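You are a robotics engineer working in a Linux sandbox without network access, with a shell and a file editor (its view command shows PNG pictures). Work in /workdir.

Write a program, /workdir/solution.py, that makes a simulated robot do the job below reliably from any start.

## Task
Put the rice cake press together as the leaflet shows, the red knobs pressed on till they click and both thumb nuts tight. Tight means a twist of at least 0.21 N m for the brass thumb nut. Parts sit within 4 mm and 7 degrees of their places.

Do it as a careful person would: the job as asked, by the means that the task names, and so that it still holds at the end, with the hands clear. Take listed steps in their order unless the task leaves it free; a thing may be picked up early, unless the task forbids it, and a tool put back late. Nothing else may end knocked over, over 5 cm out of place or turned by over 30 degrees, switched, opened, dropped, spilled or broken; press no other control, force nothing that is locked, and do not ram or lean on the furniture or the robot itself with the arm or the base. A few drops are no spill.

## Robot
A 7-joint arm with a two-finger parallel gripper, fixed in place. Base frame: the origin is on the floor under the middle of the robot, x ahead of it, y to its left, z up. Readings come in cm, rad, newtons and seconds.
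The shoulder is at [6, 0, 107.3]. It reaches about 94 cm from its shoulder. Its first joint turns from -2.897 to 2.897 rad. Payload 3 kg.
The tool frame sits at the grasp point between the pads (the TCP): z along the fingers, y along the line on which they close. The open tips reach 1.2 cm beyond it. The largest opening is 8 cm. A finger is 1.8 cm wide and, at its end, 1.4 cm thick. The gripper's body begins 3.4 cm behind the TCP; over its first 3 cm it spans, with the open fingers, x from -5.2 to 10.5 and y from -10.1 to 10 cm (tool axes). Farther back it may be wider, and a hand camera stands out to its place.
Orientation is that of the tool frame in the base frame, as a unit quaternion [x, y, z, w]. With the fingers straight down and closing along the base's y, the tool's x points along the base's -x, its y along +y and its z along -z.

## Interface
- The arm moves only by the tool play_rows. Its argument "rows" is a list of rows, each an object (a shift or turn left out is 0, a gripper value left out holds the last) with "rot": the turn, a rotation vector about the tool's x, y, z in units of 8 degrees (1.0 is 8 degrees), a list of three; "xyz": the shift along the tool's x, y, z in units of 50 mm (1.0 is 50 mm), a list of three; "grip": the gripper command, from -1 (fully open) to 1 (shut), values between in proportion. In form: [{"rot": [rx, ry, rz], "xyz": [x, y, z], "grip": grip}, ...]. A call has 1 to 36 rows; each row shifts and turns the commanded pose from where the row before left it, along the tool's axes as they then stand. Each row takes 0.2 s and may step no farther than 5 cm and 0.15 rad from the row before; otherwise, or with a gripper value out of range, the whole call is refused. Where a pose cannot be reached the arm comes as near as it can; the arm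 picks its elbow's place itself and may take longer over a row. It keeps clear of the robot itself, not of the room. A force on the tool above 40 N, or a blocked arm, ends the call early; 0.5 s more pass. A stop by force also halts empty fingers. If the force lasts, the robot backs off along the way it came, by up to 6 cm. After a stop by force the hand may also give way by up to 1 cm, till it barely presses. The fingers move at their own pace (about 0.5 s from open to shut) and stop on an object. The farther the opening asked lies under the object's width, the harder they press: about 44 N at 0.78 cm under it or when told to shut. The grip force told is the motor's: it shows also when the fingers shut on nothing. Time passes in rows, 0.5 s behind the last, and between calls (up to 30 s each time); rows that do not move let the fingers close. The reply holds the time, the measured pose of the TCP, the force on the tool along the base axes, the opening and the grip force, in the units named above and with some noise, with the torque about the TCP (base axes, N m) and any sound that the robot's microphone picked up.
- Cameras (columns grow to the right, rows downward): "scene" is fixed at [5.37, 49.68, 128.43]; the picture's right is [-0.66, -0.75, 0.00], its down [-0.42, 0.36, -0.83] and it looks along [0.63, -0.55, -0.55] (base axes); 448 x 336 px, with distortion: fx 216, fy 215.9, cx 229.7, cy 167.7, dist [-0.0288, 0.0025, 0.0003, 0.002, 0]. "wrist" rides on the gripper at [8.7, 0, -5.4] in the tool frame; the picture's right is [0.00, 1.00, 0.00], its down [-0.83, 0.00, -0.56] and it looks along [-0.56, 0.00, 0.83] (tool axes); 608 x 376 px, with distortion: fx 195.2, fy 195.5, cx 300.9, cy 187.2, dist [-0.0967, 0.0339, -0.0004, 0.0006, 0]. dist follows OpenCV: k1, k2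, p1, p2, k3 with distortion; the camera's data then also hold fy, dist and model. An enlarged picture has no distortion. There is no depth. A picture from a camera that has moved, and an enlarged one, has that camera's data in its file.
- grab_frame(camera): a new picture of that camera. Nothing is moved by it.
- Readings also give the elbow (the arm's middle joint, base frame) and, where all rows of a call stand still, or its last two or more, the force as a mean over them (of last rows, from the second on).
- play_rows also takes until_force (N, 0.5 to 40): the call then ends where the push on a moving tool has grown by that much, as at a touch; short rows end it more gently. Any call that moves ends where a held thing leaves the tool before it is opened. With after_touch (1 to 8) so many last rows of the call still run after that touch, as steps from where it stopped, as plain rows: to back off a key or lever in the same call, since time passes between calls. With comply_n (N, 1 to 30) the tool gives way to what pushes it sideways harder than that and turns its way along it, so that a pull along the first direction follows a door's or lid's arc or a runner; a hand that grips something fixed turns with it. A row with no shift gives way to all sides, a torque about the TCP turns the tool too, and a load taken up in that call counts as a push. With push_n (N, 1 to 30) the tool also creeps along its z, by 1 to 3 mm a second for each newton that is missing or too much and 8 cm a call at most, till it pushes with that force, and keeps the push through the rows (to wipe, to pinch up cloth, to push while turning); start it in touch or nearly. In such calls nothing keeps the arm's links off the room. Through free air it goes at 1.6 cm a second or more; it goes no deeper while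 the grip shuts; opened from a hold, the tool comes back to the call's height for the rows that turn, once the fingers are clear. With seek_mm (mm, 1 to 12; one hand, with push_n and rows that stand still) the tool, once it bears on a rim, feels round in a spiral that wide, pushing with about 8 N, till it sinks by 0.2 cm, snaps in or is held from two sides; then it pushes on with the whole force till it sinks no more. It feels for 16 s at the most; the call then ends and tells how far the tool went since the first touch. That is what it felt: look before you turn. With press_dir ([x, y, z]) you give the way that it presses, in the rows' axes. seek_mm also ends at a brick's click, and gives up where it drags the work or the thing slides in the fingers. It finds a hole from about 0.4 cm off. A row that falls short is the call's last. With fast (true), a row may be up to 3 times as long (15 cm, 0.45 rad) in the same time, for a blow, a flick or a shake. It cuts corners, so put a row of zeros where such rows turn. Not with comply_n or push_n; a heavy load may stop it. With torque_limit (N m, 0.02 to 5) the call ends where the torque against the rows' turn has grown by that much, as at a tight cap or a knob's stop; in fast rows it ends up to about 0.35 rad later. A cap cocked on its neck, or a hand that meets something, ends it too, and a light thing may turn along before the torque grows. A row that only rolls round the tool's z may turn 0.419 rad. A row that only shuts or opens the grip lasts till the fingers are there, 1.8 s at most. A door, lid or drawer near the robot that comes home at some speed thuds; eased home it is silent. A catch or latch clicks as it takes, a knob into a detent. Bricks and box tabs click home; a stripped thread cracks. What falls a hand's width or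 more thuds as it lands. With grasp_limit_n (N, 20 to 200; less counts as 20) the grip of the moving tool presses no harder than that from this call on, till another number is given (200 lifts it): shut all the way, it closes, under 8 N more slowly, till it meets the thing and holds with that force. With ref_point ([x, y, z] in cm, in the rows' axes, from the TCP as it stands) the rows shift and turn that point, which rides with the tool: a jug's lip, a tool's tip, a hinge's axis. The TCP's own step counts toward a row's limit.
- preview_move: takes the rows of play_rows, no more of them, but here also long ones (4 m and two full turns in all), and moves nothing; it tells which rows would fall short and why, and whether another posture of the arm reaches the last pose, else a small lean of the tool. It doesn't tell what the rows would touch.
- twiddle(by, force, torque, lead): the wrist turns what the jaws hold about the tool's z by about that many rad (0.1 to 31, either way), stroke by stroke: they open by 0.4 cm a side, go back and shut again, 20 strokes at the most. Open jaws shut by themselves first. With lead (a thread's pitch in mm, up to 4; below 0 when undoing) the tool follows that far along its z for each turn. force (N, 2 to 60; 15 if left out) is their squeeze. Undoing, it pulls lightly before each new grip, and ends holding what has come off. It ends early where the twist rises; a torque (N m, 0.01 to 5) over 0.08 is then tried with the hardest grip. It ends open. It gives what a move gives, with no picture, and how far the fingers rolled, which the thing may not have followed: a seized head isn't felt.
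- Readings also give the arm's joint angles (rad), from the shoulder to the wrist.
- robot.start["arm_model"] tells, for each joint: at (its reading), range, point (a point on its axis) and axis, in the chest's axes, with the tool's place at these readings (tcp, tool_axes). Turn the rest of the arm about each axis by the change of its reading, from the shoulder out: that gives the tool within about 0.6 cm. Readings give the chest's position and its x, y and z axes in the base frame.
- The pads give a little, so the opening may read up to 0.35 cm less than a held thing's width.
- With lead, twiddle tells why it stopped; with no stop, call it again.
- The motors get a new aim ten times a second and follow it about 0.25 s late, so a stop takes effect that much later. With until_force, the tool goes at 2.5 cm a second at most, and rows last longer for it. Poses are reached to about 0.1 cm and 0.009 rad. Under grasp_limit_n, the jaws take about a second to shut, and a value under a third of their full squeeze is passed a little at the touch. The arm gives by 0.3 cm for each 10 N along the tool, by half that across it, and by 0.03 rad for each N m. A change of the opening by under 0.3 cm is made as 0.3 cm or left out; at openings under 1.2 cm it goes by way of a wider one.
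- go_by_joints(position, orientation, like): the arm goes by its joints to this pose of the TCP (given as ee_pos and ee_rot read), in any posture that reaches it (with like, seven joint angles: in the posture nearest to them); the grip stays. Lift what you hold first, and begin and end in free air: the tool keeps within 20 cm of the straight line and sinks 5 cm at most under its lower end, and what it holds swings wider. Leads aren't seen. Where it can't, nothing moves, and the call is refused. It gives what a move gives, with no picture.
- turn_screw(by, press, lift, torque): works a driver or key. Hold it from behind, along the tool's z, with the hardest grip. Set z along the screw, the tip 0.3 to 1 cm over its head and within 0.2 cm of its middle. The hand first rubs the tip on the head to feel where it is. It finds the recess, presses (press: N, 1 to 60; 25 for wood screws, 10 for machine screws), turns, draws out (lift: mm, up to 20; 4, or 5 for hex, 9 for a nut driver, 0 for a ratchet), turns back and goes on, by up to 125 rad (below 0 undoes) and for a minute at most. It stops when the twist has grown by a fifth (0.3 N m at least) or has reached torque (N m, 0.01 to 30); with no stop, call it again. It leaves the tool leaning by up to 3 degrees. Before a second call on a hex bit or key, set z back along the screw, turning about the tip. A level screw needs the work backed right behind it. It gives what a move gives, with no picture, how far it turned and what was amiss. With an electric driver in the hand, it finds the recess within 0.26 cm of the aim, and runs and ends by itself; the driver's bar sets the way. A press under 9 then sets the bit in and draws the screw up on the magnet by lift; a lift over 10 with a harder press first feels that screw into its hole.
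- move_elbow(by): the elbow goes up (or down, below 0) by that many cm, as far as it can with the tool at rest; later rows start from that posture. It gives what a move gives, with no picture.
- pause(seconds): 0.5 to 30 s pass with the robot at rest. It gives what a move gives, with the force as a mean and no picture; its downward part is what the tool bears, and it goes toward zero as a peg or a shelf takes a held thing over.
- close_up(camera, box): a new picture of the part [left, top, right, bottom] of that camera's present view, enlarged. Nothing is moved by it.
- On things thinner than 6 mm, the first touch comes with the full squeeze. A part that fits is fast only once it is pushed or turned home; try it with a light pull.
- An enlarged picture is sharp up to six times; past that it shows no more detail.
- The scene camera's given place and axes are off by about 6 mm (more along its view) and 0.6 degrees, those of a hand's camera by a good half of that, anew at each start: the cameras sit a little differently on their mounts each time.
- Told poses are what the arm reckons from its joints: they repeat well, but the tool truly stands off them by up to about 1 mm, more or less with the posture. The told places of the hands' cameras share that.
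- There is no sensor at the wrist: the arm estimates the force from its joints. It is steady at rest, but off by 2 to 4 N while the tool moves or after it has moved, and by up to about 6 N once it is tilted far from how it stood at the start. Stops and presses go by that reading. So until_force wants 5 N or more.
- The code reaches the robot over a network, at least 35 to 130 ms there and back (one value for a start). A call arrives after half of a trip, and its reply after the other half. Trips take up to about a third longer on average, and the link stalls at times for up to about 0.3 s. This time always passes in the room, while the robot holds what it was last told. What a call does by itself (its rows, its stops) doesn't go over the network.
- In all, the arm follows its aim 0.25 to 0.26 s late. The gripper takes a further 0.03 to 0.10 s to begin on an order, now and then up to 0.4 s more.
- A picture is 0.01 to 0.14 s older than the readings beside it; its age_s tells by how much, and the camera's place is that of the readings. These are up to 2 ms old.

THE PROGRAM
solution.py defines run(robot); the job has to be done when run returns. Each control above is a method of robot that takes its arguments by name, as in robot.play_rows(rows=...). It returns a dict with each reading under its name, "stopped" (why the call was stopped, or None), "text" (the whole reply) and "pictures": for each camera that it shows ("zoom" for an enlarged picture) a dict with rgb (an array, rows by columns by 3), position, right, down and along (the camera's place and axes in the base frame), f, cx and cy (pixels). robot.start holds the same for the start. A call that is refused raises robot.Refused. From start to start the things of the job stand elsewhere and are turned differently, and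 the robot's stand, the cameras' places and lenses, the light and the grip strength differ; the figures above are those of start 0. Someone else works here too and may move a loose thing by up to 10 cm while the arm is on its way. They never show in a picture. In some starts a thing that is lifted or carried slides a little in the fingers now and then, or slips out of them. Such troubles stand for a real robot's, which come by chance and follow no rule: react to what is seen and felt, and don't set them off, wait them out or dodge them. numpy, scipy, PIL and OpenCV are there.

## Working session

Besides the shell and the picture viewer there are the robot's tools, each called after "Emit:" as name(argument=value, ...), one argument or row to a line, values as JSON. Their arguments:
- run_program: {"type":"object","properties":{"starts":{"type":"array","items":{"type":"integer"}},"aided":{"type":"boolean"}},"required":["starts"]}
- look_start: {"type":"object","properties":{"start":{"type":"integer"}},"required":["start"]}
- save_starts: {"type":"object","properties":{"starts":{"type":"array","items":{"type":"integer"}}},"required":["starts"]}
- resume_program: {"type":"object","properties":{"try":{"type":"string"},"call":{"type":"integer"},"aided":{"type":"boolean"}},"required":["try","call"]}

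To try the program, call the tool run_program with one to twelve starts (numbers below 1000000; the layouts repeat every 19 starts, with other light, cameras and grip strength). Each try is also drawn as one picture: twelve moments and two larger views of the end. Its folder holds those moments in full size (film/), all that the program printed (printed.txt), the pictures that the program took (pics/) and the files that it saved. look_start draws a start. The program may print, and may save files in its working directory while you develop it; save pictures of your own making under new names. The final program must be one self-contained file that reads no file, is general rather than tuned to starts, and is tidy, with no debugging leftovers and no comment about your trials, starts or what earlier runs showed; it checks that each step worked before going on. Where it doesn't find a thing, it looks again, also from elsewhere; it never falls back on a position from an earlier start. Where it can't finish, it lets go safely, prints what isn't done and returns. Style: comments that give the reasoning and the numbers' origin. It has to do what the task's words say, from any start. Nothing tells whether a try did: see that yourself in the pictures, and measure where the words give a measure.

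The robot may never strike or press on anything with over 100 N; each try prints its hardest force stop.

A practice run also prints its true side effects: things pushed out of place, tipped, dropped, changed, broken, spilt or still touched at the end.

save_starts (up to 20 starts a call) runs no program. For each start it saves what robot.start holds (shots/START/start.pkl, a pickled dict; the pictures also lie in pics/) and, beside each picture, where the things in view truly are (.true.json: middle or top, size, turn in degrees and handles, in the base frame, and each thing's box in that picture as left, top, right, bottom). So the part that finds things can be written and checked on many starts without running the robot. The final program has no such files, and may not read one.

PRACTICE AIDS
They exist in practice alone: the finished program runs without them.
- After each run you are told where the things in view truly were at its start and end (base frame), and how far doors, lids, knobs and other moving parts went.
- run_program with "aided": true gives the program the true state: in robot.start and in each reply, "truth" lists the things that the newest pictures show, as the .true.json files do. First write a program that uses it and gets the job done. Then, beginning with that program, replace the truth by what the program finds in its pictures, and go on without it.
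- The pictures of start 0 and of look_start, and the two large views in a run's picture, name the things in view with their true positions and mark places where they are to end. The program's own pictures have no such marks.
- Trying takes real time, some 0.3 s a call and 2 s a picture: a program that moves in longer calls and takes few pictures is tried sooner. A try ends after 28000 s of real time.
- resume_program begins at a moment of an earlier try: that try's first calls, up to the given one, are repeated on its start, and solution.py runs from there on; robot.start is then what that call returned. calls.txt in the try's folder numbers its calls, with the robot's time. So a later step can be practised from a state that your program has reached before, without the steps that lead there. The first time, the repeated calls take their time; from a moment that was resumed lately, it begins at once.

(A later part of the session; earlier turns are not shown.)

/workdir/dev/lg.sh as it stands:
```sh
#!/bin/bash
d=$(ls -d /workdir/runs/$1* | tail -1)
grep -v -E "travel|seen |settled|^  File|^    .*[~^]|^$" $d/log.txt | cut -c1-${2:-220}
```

Emit:
run_program(
  starts=[21,23,24,25,30,33,36,38,39,41,46,47],
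)

```text
start 21: the program ran to its end; ended at 1368 s after 671 calls; force stops 0; side effects: none; picture: runs/054_start21/film.png
truly, at the start (base frame, cm): press base middle [47.1, 35.8, 81.1], turned -42.0 degrees; green mould plate middle [38.9, 30.4, 73.5], turned -45.0 degrees; yellow press bar middle [27.3, 31.0, 73.6], turned -43.0 degrees; wooden top bar middle [28.1, 19.8, 73.6], turned -44.0 degrees; steel mould ring middle [9.3, 55.5, 74.2], turned -131.0 degrees; white tamper middle [52.9, 6.2, 76.7], turned 179.0 degrees; steel mould ring middle [20.4, 60.4, 74.2], turned 68.0 degrees; white tamper middle [73.7, 8.3, 76.7], turned -84.0 degrees; steel mould ring middle [25.3, 50.6, 74.2], turned 23.0 degrees; white tamper middle [57.1, 12.1, 76.7], turned 145.0 degrees; steel mould ring middle [15.8, 66.2, 74.2], turned -45.0 degrees; white tamper middle [58.5, -1.7, 76.7], turned -65.0 degrees; guide tube middle [33.0, 70.2, 79.4], turned -67.0 degrees; guide tube middle [35.4, 64.7, 79.4], turned -67.0 degrees; red knob middle [46.5, 9.1, 73.9], turned -71.0 degrees; red knob middle [69.9, 18.3, 73.9], turned -154.0 degrees
truly, at the end (base frame, cm): press base middle [47.0, 35.8, 81.1], turned -42.0 degrees; green mould plate middle [47.0, 35.9, 74.8], turned -42.0 degrees; yellow press bar middle [47.0, 35.9, 79.9], turned -42.0 degrees; wooden top bar middle [47.0, 35.8, 86.4], turned -43.0 degrees; steel mould ring middle [44.5, 38.2, 75.5], turned -174.0 degrees; white tamper middle [39.5, 42.6, 78.0], turned 145.0 degrees; steel mould ring middle [49.6, 33.6, 75.5], turned 32.0 degrees; white tamper middle [54.6, 29.0, 78.0], turned 36.0 degrees; steel mould ring middle [39.5, 42.7, 75.5], turned 23.0 degrees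; white tamper middle [44.5, 38.2, 78.0], turned 175.0 degrees; steel mould ring middle [54.6, 29.0, 75.5], turned 111.0 degrees; white tamper middle [49.5, 33.7, 78.0], turned -17.0 degrees; guide tube middle [58.3, 25.6, 80.5], turned -113.0 degrees; guide tube middle [35.7, 46.1, 80.5], turned -75.0 degrees; red knob middle [39.5, 42.6, 81.5], turned -179.0 degrees; red knob middle [49.5, 33.7, 81.5], turned -160.0 degrees
Looking again, since the tamper has moved.
The press is put together: the knobs have clicked and both nuts are tight.

start 23: the program ran to its end; ended at 5861 s after 2116 calls; force stops 0; side effects: none; picture: runs/054_start23/film.png
truly, at the start (base frame, cm): press base middle [47.7, 42.0, 81.1], turned -44.0 degrees; green mould plate middle [45.3, 30.1, 73.5], turned -46.0 degrees; yellow press bar middle [35.5, 28.7, 73.6], turned -44.0 degrees; wooden top bar middle [30.0, 25.7, 73.6], turned -41.0 degrees; steel mould ring middle [19.5, 70.0, 74.2], turned -69.0 degrees; white tamper middle [64.0, 13.7, 76.7], turned 87.0 degrees; steel mould ring middle [13.0, 58.7, 74.2], turned 103.0 degrees; white tamper middle [69.7, 6.7, 76.7], turned 16.0 degrees; steel mould ring middle [29.3, 45.5, 74.2], turned 19.0 degrees; white tamper middle [76.7, 18.7, 76.7], turned -152.0 degrees; steel mould ring middle [36.4, 73.1, 74.2], turned 176.0 degrees; white tamper middle [49.7, 12.7, 76.7], turned -68.0 degrees; guide tube middle [28.8, 62.9, 79.4], turned -38.0 degrees; guide tube middle [33.5, 59.2, 79.4], turned -38.0 degrees; red knob middle [69.5, 33.4, 73.9], turned 129.0 degrees; red knob middle [74.0, 11.8, 73.9], turned -69.0 degrees
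truly, at the end (base frame, cm): press base middle [47.7, 42.0, 81.1], turned -44.0 degrees; green mould plate middle [47.7, 42.0, 74.8], turned -44.0 degrees; yellow press bar middle [45.3, 27.1, 74.6], turned -43.0 degrees; wooden top bar middle [30.0, 25.7, 73.6], turned -41.0 degrees; steel mould ring middle [50.1, 39.7, 75.5], turned -106.0 degrees; white tamper middle [45.3, 44.4, 78.0], turned 115.0 degrees; steel mould ring middle [45.3, 44.4, 75.5], turned 70.0 degrees; white tamper middle [50.2, 39.8, 78.0], turned 51.0 degrees; steel mould ring middle [40.5, 49.1, 75.5], turned 72.0 degrees; white tamper middle [55.0, 34.9, 78.0], turned -124.0 degrees; steel mould ring middle [55.0, 34.9, 75.5], turned 144.0 degrees; white tamper middle [40.5, 49.2, 78.0], turned 41.0 degrees; guide tube middle [58.6, 31.4, 80.5], turned -79.0 degrees; guide tube middle [36.9, 52.7, 80.5], turned -48.0 degrees; red knob middle [69.5, 33.4, 73.9], turned 129.0 degrees; red knob middle [74.0, 11.8, 73.9], turned -69.0 degrees
Looking again, since the tamper slipped out.
Looking again, since the press bar slipped out.
Looking again, since the hand cannot get at any press bar.
Looking again, since the hand cannot get at any press bar.
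Looking again, since the hand cannot get at any press bar.
Looking again, since the hand cannot get at any press bar.
Looking again, since the hand cannot get at any press bar.
Looking again, since the hand cannot get at any press bar.
Looking again, since the hand cannot get at any press bar.
Looking again, since the hand cannot get at any press bar.
Looking again, since the hand cannot get at any press bar.
Giving up, since the hand cannot get at any press bar. Not done: press bar, knob, knob, knob, knob, top bar, nut, nut.

start 24: the program ran to its end; ended at 1289 s after 651 calls; force stops 0; side effects: none; picture: runs/054_start24/film.png
truly, at the start (base frame, cm): press base middle [53.8, -32.8, 81.1], turned -135.0 degrees; green mould plate middle [46.0, -25.9, 73.5], turned -136.0 degrees; yellow press bar middle [38.8, -22.4, 73.6], turned -134.0 degrees; wooden top bar middle [37.5, -14.1, 73.6], turned -129.0 degrees; steel mould ring middle [74.6, 11.0, 74.2], turned 80.0 degrees; white tamper middle [16.3, -31.2, 76.7], turned 90.0 degrees; steel mould ring middle [60.0, -8.1, 74.2], turned -62.0 degrees; white tamper middle [4.1, -39.6, 76.7], turned -119.0 degrees; steel mould ring middle [91.5, -10.2, 74.2], turned 21.0 degrees; white tamper middle [14.4, -42.5, 76.7], turned -107.0 degrees; steel mould ring middle [72.5, 0.3, 74.2], turned -129.0 degrees; white tamper middle [27.4, -41.5, 76.7], turned -26.0 degrees; guide tube middle [77.1, -13.0, 79.4], turned -120.0 degrees; guide tube middle [74.1, -18.2, 79.4], turned -120.0 degrees; red knob middle [43.1, -52.5, 73.9], turned -94.0 degrees; red knob middle [24.0, -60.9, 73.9], turned -152.0 degrees
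truly, at the end (base frame, cm): press base middle [53.7, -32.7, 81.1], turned -135.0 degrees; green mould plate middle [53.7, -32.7, 74.8], turned -135.0 degrees; yellow press bar middle [53.8, -32.8, 79.9], turned -135.0 degrees; wooden top bar middle [53.7, -32.6, 86.4], turned -135.0 degrees; steel mould ring middle [51.3, -35.2, 75.5], turned 34.0 degrees; white tamper middle [61.0, -25.5, 78.0], turned 46.0 degrees; steel mould ring middle [60.9, -25.4, 75.5], turned -46.0 degrees; white tamper middle [56.2, -30.3, 78.0], turned -56.0 degrees; steel mould ring middle [46.6, -40.0, 75.5], turned -137.0 degrees; white tamper middle [51.3, -35.2, 78.0], turned -62.0 degrees; steel mould ring middle [56.1, -30.3, 75.5], turned -161.0 degrees; white tamper middle [46.7, -40.0, 78.0], turned 2.0 degrees; guide tube middle [43.1, -43.4, 80.5], turned -158.0 degrees; guide tube middle [64.4, -21.9, 80.5], turned -121.0 degrees; red knob middle [46.7, -40.0, 81.5], turned -37.0 degrees; red knob middle [51.3, -35.2, 81.5], turned -137.0 degrees
The press is put together: the knobs have clicked and both nuts are tight.

start 25: the program ran to its end; ended at 1292 s after 651 calls; force stops 0; side effects: none; picture: runs/054_start25/film.png
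truly, at the start (base frame, cm): press base middle [50.9, 48.1, 81.1], turned -49.0 degrees; green mould plate middle [44.7, 38.5, 73.5], turned -45.0 degrees; yellow press bar middle [41.5, 31.5, 73.6], turned -42.0 degrees; wooden top bar middle [35.3, 29.4, 73.6], turned -47.0 degrees; steel mould ring middle [11.8, 57.6, 74.2], turned 66.0 degrees; white tamper middle [54.8, 12.8, 76.7], turned -50.0 degrees; steel mould ring middle [18.6, 44.0, 74.2], turned 179.0 degrees; white tamper middle [70.5, 5.3, 76.7], turned 43.0 degrees; steel mould ring middle [31.3, 64.9, 74.2], turned -27.0 degrees; white tamper middle [59.3, 5.2, 76.7], turned -65.0 degrees; steel mould ring middle [24.2, 59.6, 74.2], turned 23.0 degrees; white tamper middle [70.5, 27.0, 76.7], turned 135.0 degrees; guide tube middle [34.7, 76.7, 79.4], turned -36.0 degrees; guide tube middle [39.5, 73.1, 79.4], turned -36.0 degrees; red knob middle [64.7, 47.1, 73.9], turned -108.0 degrees; red knob middle [65.4, 23.1, 73.9], turned -110.0 degrees
truly, at the end (base frame, cm): press base middle [50.9, 48.1, 81.1], turned -49.0 degrees; green mould plate middle [50.8, 48.1, 74.8], turned -49.0 degrees; yellow press bar middle [50.8, 48.0, 79.9], turned -49.0 degrees; wooden top bar middle [50.9, 48.0, 86.4], turned -49.0 degrees; steel mould ring middle [48.5, 50.6, 75.5], turned 173.0 degrees; white tamper middle [44.0, 55.8, 78.0], turned -14.0 degrees; steel mould ring middle [44.1, 55.8, 75.5], turned -176.0 degrees; white tamper middle [53.1, 45.4, 78.0], turned 90.0 degrees; steel mould ring middle [57.5, 40.4, 75.5], turned -40.0 degrees; white tamper middle [48.5, 50.6, 78.0], turned -29.0 degrees; steel mould ring middle [53.1, 45.5, 75.5], turned -7.0 degrees; white tamper middle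 [57.5, 40.4, 78.0], turned -111.0 degrees; guide tube middle [60.9, 36.6, 80.5], turned -75.0 degrees; guide tube middle [40.8, 59.5, 80.5], turned -47.0 degrees; red knob middle [48.5, 50.6, 81.5], turned -34.0 degrees; red knob middle [44.0, 55.8, 81.5], turned -45.0 degrees
The press is put together: the knobs have clicked and both nuts are tight.

start 30: the program ran to its end; ended at 1376 s after 675 calls; force stops 0; side effects: none; picture: runs/054_start30/film.png
truly, at the start (base frame, cm): press base middle [51.2, 59.8, 81.1], turned -39.0 degrees; green mould plate middle [45.5, 46.1, 73.5], turned 143.0 degrees; yellow press bar middle [36.6, 41.9, 73.6], turned -45.0 degrees; wooden top bar middle [33.3, 38.2, 73.6], turned -45.0 degrees; steel mould ring middle [5.1, 64.6, 74.2], turned -8.0 degrees; white tamper middle [60.2, 30.7, 76.7], turned -43.0 degrees; steel mould ring middle [28.4, 83.8, 74.2], turned 89.0 degrees; white tamper middle [52.6, 18.3, 76.7], turned -140.0 degrees; steel mould ring middle [21.2, 61.1, 74.2], turned -158.0 degrees; white tamper middle [75.3, 25.1, 76.7], turned 41.0 degrees; steel mould ring middle [14.0, 76.8, 74.2], turned -37.0 degrees; white tamper middle [60.2, 15.3, 76.7], turned 117.0 degrees; guide tube middle [24.9, 74.4, 79.4], turned -67.0 degrees; guide tube middle [27.2, 68.9, 79.4], turned -67.0 degrees; red knob middle [65.4, 40.9, 73.9], turned -69.0 degrees; red knob middle [69.8, 28.8, 73.9], turned 2.0 degrees
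truly, at the end (base frame, cm): press base middle [51.2, 59.8, 81.1], turned -39.0 degrees; green mould plate middle [51.2, 59.9, 74.8], turned 141.0 degrees; yellow press bar middle [51.2, 59.9, 79.9], turned -39.0 degrees; wooden top bar middle [51.2, 59.8, 86.4], turned -39.0 degrees; steel mould ring middle [48.6, 62.1, 75.5], turned -48.0 degrees; white tamper middle [53.9, 57.8, 78.0], turned -15.0 degrees; steel mould ring middle [59.2, 53.6, 75.5], turned 37.0 degrees; white tamper middle [43.2, 66.4, 78.0], turned -137.0 degrees; steel mould ring middle [43.2, 66.4, 75.5], turned -173.0 degrees; white tamper middle [59.2, 53.5, 78.0], turned 75.0 degrees; steel mould ring middle [53.8, 57.7, 75.5], turned -75.0 degrees; white tamper middle [48.6, 62.1, 78.0], turned 157.0 degrees; guide tube middle [39.4, 69.4, 80.5], turned -76.0 degrees; guide tube middle [63.1, 50.4, 80.5], turned -102.0 degrees; red knob middle [48.6, 62.1, 81.5], turned -47.0 degrees; red knob middle [43.2, 66.4, 81.5], turned -107.0 degrees
The press is put together: the knobs have clicked and both nuts are tight.

start 33: the program ran to its end; ended at 1387 s after 687 calls; force stops 0; side effects: none; picture: runs/054_start33/film.png
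truly, at the start (base frame, cm): press base middle [60.9, 29.7, 81.1], turned -43.0 degrees; green mould plate middle [52.8, 24.1, 73.5], turned -46.0 degrees; yellow press bar middle [51.7, 14.1, 73.6], turned -50.0 degrees; wooden top bar middle [33.7, 21.1, 73.6], turned -46.0 degrees; steel mould ring middle [43.0, 68.3, 74.2], turned -30.0 degrees; white tamper middle [66.4, -2.5, 76.7], turned 51.0 degrees; steel mould ring middle [30.5, 44.8, 74.2], turned -124.0 degrees; white tamper middle [87.1, 4.2, 76.7], turned 140.0 degrees; steel mould ring middle [36.6, 39.9, 74.2], turned -42.0 degrees; white tamper middle [87.8, 13.2, 76.7], turned -110.0 degrees; steel mould ring middle [13.9, 48.0, 74.2], turned 99.0 degrees; white tamper middle [79.3, 8.0, 76.7], turned 119.0 degrees; guide tube middle [40.9, 54.6, 79.4], turned -42.0 degrees; guide tube middle [45.4, 50.6, 79.4], turned -42.0 degrees; red knob middle [82.4, 18.2, 73.9], turned 68.0 degrees; red knob middle [57.9, -2.1, 73.9], turned 175.0 degrees
truly, at the end (base frame, cm): press base middle [60.8, 29.7, 81.1], turned -43.0 degrees; green mould plate middle [60.8, 29.8, 74.8], turned -43.0 degrees; yellow press bar middle [60.8, 29.8, 79.9], turned -43.0 degrees; wooden top bar middle [60.9, 29.8, 86.4], turned -43.0 degrees; steel mould ring middle [68.2, 22.8, 75.5], turned -146.0 degrees; white tamper middle [53.4, 36.9, 78.0], turned 80.0 degrees; steel mould ring middle [63.2, 27.4, 75.5], turned -156.0 degrees; white tamper middle [63.2, 27.4, 78.0], turned -180.0 degrees; steel mould ring middle [58.4, 32.1, 75.5], turned -70.0 degrees; white tamper middle [68.2, 22.9, 78.0], turned -153.0 degrees; steel mould ring middle [53.4, 36.8, 75.5], turned 119.0 degrees; white tamper middle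 [58.4, 32.1, 78.0], turned 142.0 degrees; guide tube middle [71.8, 19.3, 80.5], turned -88.0 degrees; guide tube middle [49.8, 40.2, 80.5], turned -50.0 degrees; red knob middle [68.2, 22.9, 81.5], turned -42.0 degrees; red knob middle [53.4, 36.9, 81.5], turned -112.0 degrees
Looking again, since the plate has moved.
The press is put together: the knobs have clicked and both nuts are tight.

start 36: the program ran to its end; ended at 1257 s after 649 calls; force stops 0; side effects: none; picture: runs/054_start36/film.png
truly, at the start (base frame, cm): press base middle [73.2, 5.0, 81.1], turned -93.0 degrees; green mould plate middle [60.2, 6.8, 73.5], turned -95.0 degrees; yellow press bar middle [51.7, 4.6, 73.6], turned -87.0 degrees; wooden top bar middle [44.0, 4.8, 73.6], turned -89.0 degrees; steel mould ring middle [54.9, 44.9, 74.2], turned -86.0 degrees; white tamper middle [58.6, -22.1, 76.7], turned 100.0 degrees; steel mould ring middle [50.8, 27.4, 74.2], turned -146.0 degrees; white tamper middle [68.5, -24.8, 76.7], turned -141.0 degrees; steel mould ring middle [86.7, 32.7, 74.2], turned -52.0 degrees; white tamper middle [53.1, -29.1, 76.7], turned -58.0 degrees; steel mould ring middle [64.2, 29.1, 74.2], turned -166.0 degrees; white tamper middle [81.8, -24.8, 76.7], turned 68.0 degrees; guide tube middle [74.3, 37.9, 79.4], turned -102.0 degrees; guide tube middle [73.1, 32.1, 79.4], turned -102.0 degrees; red knob middle [67.3, -16.9, 73.9], turned 147.0 degrees; red knob middle [41.7, -15.8, 73.9], turned -128.0 degrees
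truly, at the end (base frame, cm): press base middle [73.2, 5.0, 81.1], turned -93.0 degrees; green mould plate middle [73.2, 4.9, 74.8], turned -92.0 degrees; yellow press bar middle [73.2, 5.0, 79.9], turned -92.0 degrees; wooden top bar middle [73.2, 5.0, 86.4], turned -93.0 degrees; steel mould ring middle [73.0, 1.5, 75.5], turned -136.0 degrees; white tamper middle [73.4, 8.2, 78.0], turned 127.0 degrees; steel mould ring middle [73.6, 15.1, 75.5], turned -130.0 degrees; white tamper middle [73.0, 1.5, 78.0], turned -114.0 degrees; steel mould ring middle [72.8, -5.2, 75.5], turned 73.0 degrees; white tamper middle [73.6, 15.1, 78.0], turned -25.0 degrees; steel mould ring middle [73.4, 8.3, 75.5], turned 125.0 degrees; white tamper middle [72.9, -5.2, 78.0], turned 12.0 degrees; guide tube middle [72.5, -10.1, 80.5], turned -140.0 degrees; guide tube middle [73.8, 20.2, 80.5], turned -109.0 degrees; red knob middle [73.0, 1.5, 81.5], turned 162.0 degrees; red knob middle [73.6, 15.1, 81.5], turned -70.0 degrees
The press is put together: the knobs have clicked and both nuts are tight.

start 38: the program ran to its end; ended at 1710 s after 829 calls; force stops 0; side effects: none; picture: runs/054_start38/film.png
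truly, at the start (base frame, cm): press base middle [74.3, -4.4, 81.1], turned -88.0 degrees; green mould plate middle [63.3, -2.3, 73.5], turned 90.0 degrees; yellow press bar middle [55.6, -3.1, 73.6], turned -87.0 degrees; wooden top bar middle [49.5, -6.3, 73.6], turned -93.0 degrees; steel mould ring middle [59.6, 19.5, 74.2], turned 40.0 degrees; white tamper middle [61.2, -39.2, 76.7], turned -6.0 degrees; steel mould ring middle [63.3, 28.6, 74.2], turned -111.0 degrees; white tamper middle [71.9, -28.2, 76.7], turned 154.0 degrees; steel mould ring middle [91.1, 22.9, 74.2], turned -116.0 degrees; white tamper middle [84.1, -44.9, 76.7], turned 47.0 degrees; steel mould ring middle [74.4, 40.1, 74.2], turned -28.0 degrees; white tamper middle [54.1, -35.7, 76.7], turned 32.0 degrees; guide tube middle [78.9, 28.2, 79.4], turned -93.0 degrees; guide tube middle [78.6, 22.2, 79.4], turned -93.0 degrees; red knob middle [83.9, -29.4, 73.9], turned -8.0 degrees; red knob middle [61.4, -22.4, 73.9], turned -23.0 degrees
truly, at the end (base frame, cm): press base middle [74.3, -4.4, 81.1], turned -88.0 degrees; green mould plate middle [74.3, -4.4, 74.8], turned 92.0 degrees; yellow press bar middle [74.4, -4.4, 79.9], turned -88.0 degrees; wooden top bar middle [74.3, -4.4, 86.4], turned -88.0 degrees; steel mould ring middle [74.0, 5.9, 75.5], turned 136.0 degrees; white tamper middle [74.4, -0.9, 78.0], turned 21.0 degrees; steel mould ring middle [74.3, -1.0, 75.5], turned -139.0 degrees; white tamper middle [74.5, -7.9, 78.0], turned 174.0 degrees; steel mould ring middle [74.7, -14.5, 75.5], turned 66.0 degrees; white tamper middle [74.7, -14.5, 78.0], turned -148.0 degrees; steel mould ring middle [74.4, -7.8, 75.5], turned -11.0 degrees; white tamper middle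 [74.0, 5.8, 78.0], turned 65.0 degrees; guide tube middle [74.9, -19.6, 80.5], turned -124.0 degrees; guide tube middle [73.9, 10.8, 80.5], turned -105.0 degrees; red knob middle [74.7, -14.5, 81.5], turned 16.0 degrees; red knob middle [74.0, 5.8, 81.5], turned 150.0 degrees
Looking again, since the plate slipped out.
Looking again, since the knob slipped out.
Looking again, since the nut slipped out.
The press is put together: the knobs have clicked and both nuts are tight.

start 39: the program ran to its end; ended at 1424 s after 712 calls; force stops 0; side effects: none; picture: runs/054_start39/film.png
truly, at the start (base frame, cm): press base middle [45.3, 45.5, 81.1], turned 137.0 degrees; green mould plate middle [37.3, 37.6, 73.5], turned -45.0 degrees; yellow press bar middle [32.5, 32.4, 73.6], turned -47.0 degrees; wooden top bar middle [28.9, 28.6, 73.6], turned -45.0 degrees; steel mould ring middle [14.4, 45.0, 74.2], turned -25.0 degrees; white tamper middle [57.4, 24.7, 76.7], turned 96.0 degrees; steel mould ring middle [13.0, 56.1, 74.2], turned 79.0 degrees; white tamper middle [55.6, 1.9, 76.7], turned -139.0 degrees; steel mould ring middle [24.4, 82.1, 74.2], turned 71.0 degrees; white tamper middle [68.5, 34.1, 76.7], turned -109.0 degrees; steel mould ring middle [21.4, 52.6, 74.2], turned 127.0 degrees; white tamper middle [72.6, 16.3, 76.7], turned 76.0 degrees; guide tube middle [24.1, 70.5, 79.4], turned -50.0 degrees; guide tube middle [28.0, 65.9, 79.4], turned -50.0 degrees; red knob middle [61.0, 9.9, 73.9], turned 76.0 degrees; red knob middle [52.1, 10.3, 73.9], turned 103.0 degrees
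truly, at the end (base frame, cm): press base middle [45.3, 45.5, 81.1], turned 137.0 degrees; green mould plate middle [45.3, 45.6, 74.8], turned -43.0 degrees; yellow press bar middle [45.4, 45.6, 79.9], turned -43.0 degrees; wooden top bar middle [45.3, 45.5, 86.4], turned -43.0 degrees; steel mould ring middle [37.8, 52.4, 75.5], turned -23.0 degrees; white tamper middle [42.9, 47.8, 78.0], turned 125.0 degrees; steel mould ring middle [47.9, 43.3, 75.5], turned 40.0 degrees; white tamper middle [37.9, 52.4, 78.0], turned 169.0 degrees; steel mould ring middle [52.8, 38.7, 75.5], turned -75.0 degrees; white tamper middle [52.8, 38.8, 78.0], turned -157.0 degrees; steel mould ring middle [42.9, 47.9, 75.5], turned 97.0 degrees; white tamper middle [47.9, 43.2, 78.0], turned 117.0 degrees; guide tube middle [56.5, 35.1, 80.5], turned -110.0 degrees; guide tube middle [34.2, 55.9, 80.5], turned -59.0 degrees; red knob middle [42.9, 47.8, 81.5], turned 117.0 degrees; red knob middle [37.9, 52.4, 81.5], turned -1.0 degrees
Looking again, since the pictures of the plate do not agree.
Looking again, since the ring slipped out.
Looking again, since the ring has moved.
Looking again, since the nut slipped out.
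The press is put together: the knobs have clicked and both nuts are tight.

start 41: the program ran to its end; ended at 1359 s after 672 calls; force stops 0; side effects: none; picture: runs/054_start41/film.png
truly, at the start (base frame, cm): press base middle [70.6, 8.0, 81.1], turned -93.0 degrees; green mould plate middle [60.4, 3.0, 73.5], turned -89.0 degrees; yellow press bar middle [52.7, 9.4, 73.6], turned -94.0 degrees; wooden top bar middle [44.5, 6.9, 73.6], turned -88.0 degrees; steel mould ring middle [49.7, 32.4, 74.2], turned 19.0 degrees; white tamper middle [45.4, -14.9, 76.7], turned -135.0 degrees; steel mould ring middle [67.9, 48.9, 74.2], turned -85.0 degrees; white tamper middle [59.3, -33.1, 76.7], turned -10.0 degrees; steel mould ring middle [44.5, 48.3, 74.2], turned 48.0 degrees; white tamper middle [74.5, -28.0, 76.7], turned 173.0 degrees; steel mould ring middle [58.0, 51.9, 74.2], turned -58.0 degrees; white tamper middle [52.0, -32.4, 76.7], turned -159.0 degrees; guide tube middle [63.8, 40.7, 79.4], turned -97.0 degrees; guide tube middle [63.0, 34.8, 79.4], turned -97.0 degrees; red knob middle [79.1, 6.8, 73.9], turned 51.0 degrees; red knob middle [61.2, -17.7, 73.9], turned -168.0 degrees
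truly, at the end (base frame, cm): press base middle [70.6, 7.9, 81.1], turned -93.0 degrees; green mould plate middle [70.6, 7.9, 74.8], turned -93.0 degrees; yellow press bar middle [70.5, 7.9, 79.9], turned -93.0 degrees; wooden top bar middle [70.6, 7.9, 86.4], turned -93.0 degrees; steel mould ring middle [71.1, 18.0, 75.5], turned 35.0 degrees; white tamper middle [71.1, 18.0, 78.0], turned -108.0 degrees; steel mould ring middle [70.1, -2.4, 75.5], turned -173.0 degrees; white tamper middle [70.3, 4.4, 78.0], turned 29.0 degrees; steel mould ring middle [70.8, 11.2, 75.5], turned 16.0 degrees; white tamper middle [70.0, -2.4, 78.0], turned -159.0 degrees; steel mould ring middle [70.4, 4.4, 75.5], turned -91.0 degrees; white tamper middle [70.7, 11.2, 78.0], turned -156.0 degrees; guide tube middle [71.3, 23.1, 80.5], turned -112.0 degrees; guide tube middle [69.8, -7.2, 80.5], turned -135.0 degrees; red knob middle [70.0, -2.4, 81.5], turned 163.0 degrees; red knob middle [71.1, 18.0, 81.5], turned 177.0 degrees
Looking again, since the ring has moved.
The press is put together: the knobs have clicked and both nuts are tight.

start 46: the program ran to its end; ended at 1548 s after 749 calls; force stops 0; side effects: none; picture: runs/054_start46/film.png
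truly, at the start (base frame, cm): press base middle [67.9, 31.4, 81.1], turned -45.0 degrees; green mould plate middle [41.6, 42.8, 73.5], turned 134.0 degrees; yellow press bar middle [37.5, 35.0, 73.6], turned -42.0 degrees; wooden top bar middle [32.1, 31.7, 73.6], turned -44.0 degrees; steel mould ring middle [11.8, 69.6, 74.2], turned -167.0 degrees; white tamper middle [52.9, 20.7, 76.7], turned -37.0 degrees; steel mould ring middle [18.9, 64.3, 74.2], turned 179.0 degrees; white tamper middle [66.4, 15.8, 76.7], turned -29.0 degrees; steel mould ring middle [25.6, 56.6, 74.2], turned -132.0 degrees; white tamper middle [58.4, 7.8, 76.7], turned -66.0 degrees; steel mould ring middle [33.0, 76.3, 74.2], turned 163.0 degrees; white tamper middle [74.1, 12.6, 76.7], turned 30.0 degrees; guide tube middle [27.6, 69.9, 79.4], turned -51.0 degrees; guide tube middle [31.3, 65.2, 79.4], turned -51.0 degrees; red knob middle [74.8, 39.3, 73.9], turned 88.0 degrees; red knob middle [79.1, 41.8, 73.9], turned 15.0 degrees
truly, at the end (base frame, cm): press base middle [67.8, 31.4, 81.1], turned -45.0 degrees; green mould plate middle [67.8, 31.5, 74.8], turned 135.0 degrees; yellow press bar middle [67.8, 31.5, 79.9], turned -45.0 degrees; wooden top bar middle [67.8, 31.4, 86.4], turned -45.0 degrees; steel mould ring middle [70.3, 29.1, 75.5], turned 135.0 degrees; white tamper middle [60.6, 38.8, 78.0], turned 140.0 degrees; steel mould ring middle [65.4, 33.9, 75.5], turned 134.0 degrees; white tamper middle [70.2, 29.1, 78.0], turned -14.0 degrees; steel mould ring middle [60.7, 38.7, 75.5], turned -159.0 degrees; white tamper middle [65.4, 34.0, 78.0], turned -51.0 degrees; steel mould ring middle [75.0, 24.3, 75.5], turned 78.0 degrees; white tamper middle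 [75.0, 24.3, 78.0], turned 93.0 degrees; guide tube middle [78.4, 20.6, 80.5], turned -113.0 degrees; guide tube middle [57.1, 42.3, 80.5], turned -75.0 degrees; red knob middle [70.2, 29.1, 81.5], turned 62.0 degrees; red knob middle [60.6, 38.8, 81.5], turned 51.0 degrees
Looking again, since the plate has moved.
The press is put together: the knobs have clicked and both nuts are tight.

start 47: the program ran to its end; ended at 4392 s after 1639 calls; force stops 0; side effects: none; picture: runs/054_start47/film.png
truly, at the start (base frame, cm): press base middle [53.6, 53.5, 81.1], turned -45.0 degrees; green mould plate middle [49.7, 43.3, 73.5], turned -47.0 degrees; yellow press bar middle [43.8, 37.8, 73.6], turned -41.0 degrees; wooden top bar middle [38.6, 31.6, 73.6], turned -45.0 degrees; steel mould ring middle [16.7, 75.5, 74.2], turned 118.0 degrees; white tamper middle [67.0, 27.9, 76.7], turned -89.0 degrees; steel mould ring middle [18.0, 64.0, 74.2], turned 146.0 degrees; white tamper middle [59.8, 16.2, 76.7], turned 24.0 degrees; steel mould ring middle [35.1, 59.1, 74.2], turned 116.0 degrees; white tamper middle [74.6, 31.8, 76.7], turned -117.0 degrees; steel mould ring middle [24.1, 52.4, 74.2], turned -34.0 degrees; white tamper middle [81.0, 45.7, 76.7], turned 2.0 degrees; guide tube middle [32.2, 80.7, 79.4], turned -23.0 degrees; guide tube middle [37.8, 78.3, 79.4], turned -23.0 degrees; red knob middle [55.6, 62.9, 73.9], turned -152.0 degrees; red knob middle [70.1, 20.7, 73.9], turned 150.0 degrees
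truly, at the end (base frame, cm): press base middle [53.6, 53.5, 81.1], turned -45.0 degrees; green mould plate middle [53.6, 53.5, 74.8], turned -45.0 degrees; yellow press bar middle [45.3, 41.7, 74.6], turned -49.0 degrees; wooden top bar middle [38.6, 31.6, 73.6], turned -45.0 degrees; steel mould ring middle [60.8, 46.2, 75.5], turned -66.0 degrees; white tamper middle [51.3, 56.0, 78.0], turned -62.0 degrees; steel mould ring middle [51.2, 56.0, 75.5], turned 117.0 degrees; white tamper middle [46.5, 60.8, 78.0], turned 50.0 degrees; steel mould ring middle [55.9, 51.1, 75.5], turned 92.0 degrees; white tamper middle [56.0, 51.1, 78.0], turned -90.0 degrees; steel mould ring middle [46.5, 60.8, 75.5], turned -13.0 degrees; white tamper middle [60.7, 46.2, 78.0], turned -68.0 degrees; guide tube middle [64.3, 42.7, 80.5], turned -51.0 degrees; guide tube middle [42.9, 64.3, 80.5], turned -39.0 degrees; red knob middle [27.1, 62.5, 73.9], turned 83.0 degrees; red knob middle [70.1, 20.7, 73.9], turned 150.0 degrees
Looking again, since the press bar slipped out.
Looking again, since the hand cannot get at any press bar.
Looking again, since the hand cannot get at any press bar.
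Looking again, since the hand cannot get at any press bar.
Looking again, since the hand cannot get at any press bar.
Looking again, since the hand cannot get at any press bar.
Looking again, since the hand cannot get at any press bar.
Looking again, since the hand cannot get at any press bar.
Looking again, since the hand cannot get at any press bar.
Looking again, since the hand cannot get at any press bar.
Giving up, since the hand cannot get at any press bar. Not done: press bar, knob, knob, knob, knob, top bar, nut, nut.
```

```bash
cd /workdir; for s in 23 47; do echo == $s; dev/lg.sh 054_start$s 220 | grep -v travel | awk '/===== pressbar0/{p=1} p' | head -50; done
```

```text
== 23
 356   683 ===== pressbar0
 358   688 slab press bar [0.95]
 358   688 located press bar [35.4  28.67 73.  ] -43.93 0.95
 358   688 grasp press bar -88 0 34.5
 360   693 last look [-0.    0.06  0.  ] 0.95
 364   698 gripped press bar 3.16 34.5
 365   698 hold press bar [ 0.    0.04 -0.03] -0.3 0.84 3.16 
 367   702    ! stopped in row 7: the held thing left the tool; the commanded pose is  [45.14, 27.2, 84.02] [0.9, -0.5, -0.4] 0.0 {}
 367   702 TROUBLE the press bar slipped out [45.14 27.2  84.02] 0.0 
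 378   720 slab base [0.97]
 378   720 slab top bar [0.83, 0.83]
 386   739 inspect nut [53.8 18.2 73.8] 0.0 -> [53.1  17.99 75.22] lean 74 0.38
 386   739 suspects press bar [(array([41., 29.]), 138, 0.71), (array([45., 25.]), 138, 0.5), (array([29., 39.]), 138, 0.16)]
 394   757 inspect press bar [40.9 28.8 73.6] 0.0 -> [41.51 28.37 74.61] lean 90 0.92
 394   757 CLEAR press bar None None
 396   776    ! stopped in row 14: the force on the tool changed by as much as was ask [40.83, 28.16, 77.39] [1.4, -1.9, -0.4] 0.0 {}
 397   780 DRAG press bar [ 5.2 -3.   0. ] [ 5.24 -2.78  0.  ] 0
 407   798 inspect press bar [45.1 26.3 74.6] 0.0 -> [46.76 25.52 74.63] lean 90 0.88
 407   798 CLEAR press bar None None
 409   817    ! stopped in row 15: the force on the tool changed by as much as was ask [46.12, 25.25, 77.42] [0.6, 0.6, -0.8] 0.0 {}
 410   822 DRAG press bar [ 4.24 -4.24  0.  ] [ 4.27 -4.1  -0.02] 0
 419   835 inspect press bar [49.7 22.5 74.6] 0.0 -> [50.98 21.48 74.63] lean 90 0.87
 419   835 CLEAR press bar None None
 421   854    ! stopped in row 14: the force on the tool changed by as much as was ask [50.87, 20.91, 77.41] [1.1, 0.4, -1.6] 0.0 {}
 422   859 DRAG press bar [-4.24  4.24  0.  ] [-4.02  4.18 -0.03] 0
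 431   872 inspect press bar [48.  24.4 74.6] 0.0 -> [46.92 25.64 74.63] lean 90 0.86
 431   872 CLEAR press bar None None
 433   892    ! stopped in row 14: the force on the tool changed by as much as was ask [46.41, 25.43, 77.41] [0.8, -1.6, 0.7] 0.0 {}
 434   896 DRAG press bar [ 4.24 -4.24  0.  ] [ 4.31 -4.02 -0.05] 0
 443   909 inspect press bar [49.9 22.7 74.6] 0.0 -> [51.12 21.63 74.64] lean 90 0.86
 443   909 CLEAR press bar None None
 445   929    ! stopped in row 14: the force on the tool changed by as much as was ask [50.93, 20.92, 77.41] [0.1, -0.9, -0.5] 0.0 {}
 446   934 DRAG press bar [-4.24  4.24  0.  ] [-4.21  4.2  -0.05] 0
 455   947 inspect press bar [48.1 24.6 74.6] 0.0 -> [46.98 25.88 74.63] lean 90 0.84
 455   947 CLEAR press bar None None
 457   968    ! stopped in row 13: the force on the tool changed by as much as was ask [46.37, 25.73, 77.41] [0.0, -0.1, -0.2] 0.0 {}
 458   973 DRAG press bar [ 4.24 -4.24  0.  ] [ 4.23 -4.05 -0.04] 0
 461   979 UNWIND [ 1.38 -0.31 -0.91  2.62 -0.59  0.81 -1.12]
 463   983 UNWOUND [ 0.47 -0.17 -0.02  2.14  0.    1.18 -1.59] [ 50.98  21.81 112.03] 91.44514109953477
 469   990 inspect press bar [49.9 22.9 74.6] 0.0 -> [51.2  21.77 74.61] lean 90 0.85
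 469   990 CLEAR press bar None None
 471  1008    ! stopped in row 13: the force on the tool changed by as much as was ask [50.99, 21.06, 77.42] [-1.9, -4.4, 12.7] 0.0 {}
 472  1013 DRAG press bar [-4.24  4.24  0.  ] [-4.11  4.18 -0.01] 0
 481  1026 inspect press bar [48.2 24.7 74.6] 0.0 -> [47.2  25.96 74.62] lean 90 0.84
 481  1026 CLEAR press bar None None
 483  1046    ! stopped in row 13: the force on the tool changed by as much as was ask [46.59, 25.72, 77.4] [1.4, -2.3, 0.4] 0.0 {}
 484  1050 DRAG press bar [ 4.24 -4.24  0.  ] [ 4.19 -4.17 -0.01] 0
 493  1063 inspect press bar [50.2 23.  74.6] 0.0 -> [51.39 21.85 74.64] lean 90 0.85
 493  1063 CLEAR press bar None None
 495  1082    ! stopped in row 14: the force on the tool changed by as much as was ask [51.25, 21.31, 77.39] [-0.2, -1.1, -1.2] 0.0 {}
== 47
 324   568 ===== pressbar0
 327   580 slab press bar [0.92]
 327   580 located press bar [43.72 37.75 73.  ] -40.78 0.88
 327   580 grasp press bar -86 0 46.2
 329   584 last look [-0.    0.07  0.  ] 0.85
 331   588 gripped press bar 3.13 44.6
 332   588 hold press bar [-0.   -0.01  0.04] 0.4 0.89 3.13 
 334   590    ! stopped in row 6: the held thing left the tool; the commanded pose is  [51.32, 36.68, 83.44] [0.7, 0.7, -0.7] 0.0 {}
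 334   590 TROUBLE the press bar slipped out [51.32 36.68 83.44] 0.0 
 345   608 slab base [0.9]
 345   608 slab top bar [0.65, 0.65]
 345   608 suspects press bar [(array([47., 36.]), 132, 0.51), (array([43., 41.]), 132, 0.25), (array([56., 28.]), 132, 0.18)]
 353   626 inspect press bar [47.2 36.4 73.6] 0.0 -> [47.16 36.51 74.58] lean 90 0.92
 353   626 CLEAR press bar None None
 355   646    ! stopped in row 14: the force on the tool changed by as much as was ask [46.83, 35.75, 77.42] [1.8, 0.1, -0.5] 0.0 {}
 356   650 DRAG press bar [-1.55  5.8   0.  ] [-1.52  5.87  0.02] 0
 365   663 inspect press bar [46.1 40.6 74.6] 0.0 -> [45.65 42.4  74.56] lean 90 0.91
 365   663 CLEAR press bar None None
 367   683    ! stopped in row 13: the force on the tool changed by as much as was ask [45.03, 42.29, 77.39] [0.1, -0.6, 1.4] 0.0 {}
 368   688 DRAG press bar [ 3.  -5.2  0. ] [ 3.13 -5.02  0.05] 0
 377   700 inspect press bar [47.8 38.8 74.6] 0.0 -> [48.82 37.36 74.63] lean 90 0.92
 377   700 CLEAR press bar None None
 379   720    ! stopped in row 15: the force on the tool changed by as much as was ask [48.63, 36.84, 77.41] [0.6, 1.1, 1.0] 0.0 {}
 380   724 DRAG press bar [-5.2  3.   0. ] [-5.06  2.97 -0.03] 0
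 389   737 inspect press bar [45.2 39.5 74.6] 0.0 -> [43.8  40.33 74.58] lean 90 0.93
 389   737 CLEAR press bar None None
 391   758    ! stopped in row 15: the force on the tool changed by as much as was ask [43.25, 40.14, 77.4] [0.2, -0.4, 0.3] 0.0 {}
 392   762 DRAG press bar [ 4.24 -4.24  0.  ] [ 4.31 -4.07  0.02] 0
 401   775 inspect press bar [46.8 37.4 74.6] 0.0 -> [48.08 36.28 74.61] lean 90 0.93
 401   775 CLEAR press bar None None
 403   795    ! stopped in row 14: the force on the tool changed by as much as was ask [47.77, 35.57, 77.41] [-0.1, 0.1, 0.1] 0.0 {}
 404   800 DRAG press bar [-1.55  5.8   0.  ] [-1.39  5.91 -0.01] 0
 413   813 inspect press bar [47.  40.3 74.6] 0.0 -> [46.72 42.1  74.56] lean 90 0.92
 413   813 CLEAR press bar None None
 415   832    ! stopped in row 14: the force on the tool changed by as much as was ask [46.29, 42.02, 77.39] [-0.6, 0.0, -0.3] 0.0 {}
 416   837 DRAG press bar [ 1.55 -5.8   0.  ] [ 1.65 -5.71  0.05] 0
 425   850 inspect press bar [47.8 38.  74.6] 0.0 -> [48.27 36.37 74.59] lean 90 0.93
 425   850 TROUBLE the hand cannot get at any press bar [32.14 42.44 93.04] 7.99 
 437   876 slab base [0.89]
 437   876 slab top bar [0.74, 0.74]
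 437   876 suspects press bar [(array([50., 35.]), 132, 0.62), (array([47., 38.]), 132, 0.54), (array([39., 46.]), 132, 0.12)]
 445   894 inspect press bar [49.9 34.5 73.6] 0.0 -> [48.28 36.39 74.63] lean 90 0.91
 445   894 CLEAR press bar None None
 447   915    ! stopped in row 14: the force on the tool changed by as much as was ask [49.02, 36.58, 77.42] [0.1, -0.5, -0.6] 0.0 {}
 448   920 DRAG press bar [-4.24  4.24  0.  ] [-4.01  4.06 -0.01] 0
 457   932 inspect press bar [45.3 39.4 74.6] 0.0 -> [44.2  40.41 74.58] lean 90 0.92
 457   932 CLEAR press bar None None
 459   952    ! stopped in row 13: the force on the tool changed by as much as was ask [43.59, 40.25, 77.42] [0.5, -0.4, 0.2] 0.0 {}
 460   956 DRAG press bar [ 4.24 -4.24  0.  ] [ 4.18 -4.    0.02] 0
 469   969 inspect press bar [47.2 37.4 74.6] 0.0 -> [48.35 36.39 74.62] lean 90 0.92
```

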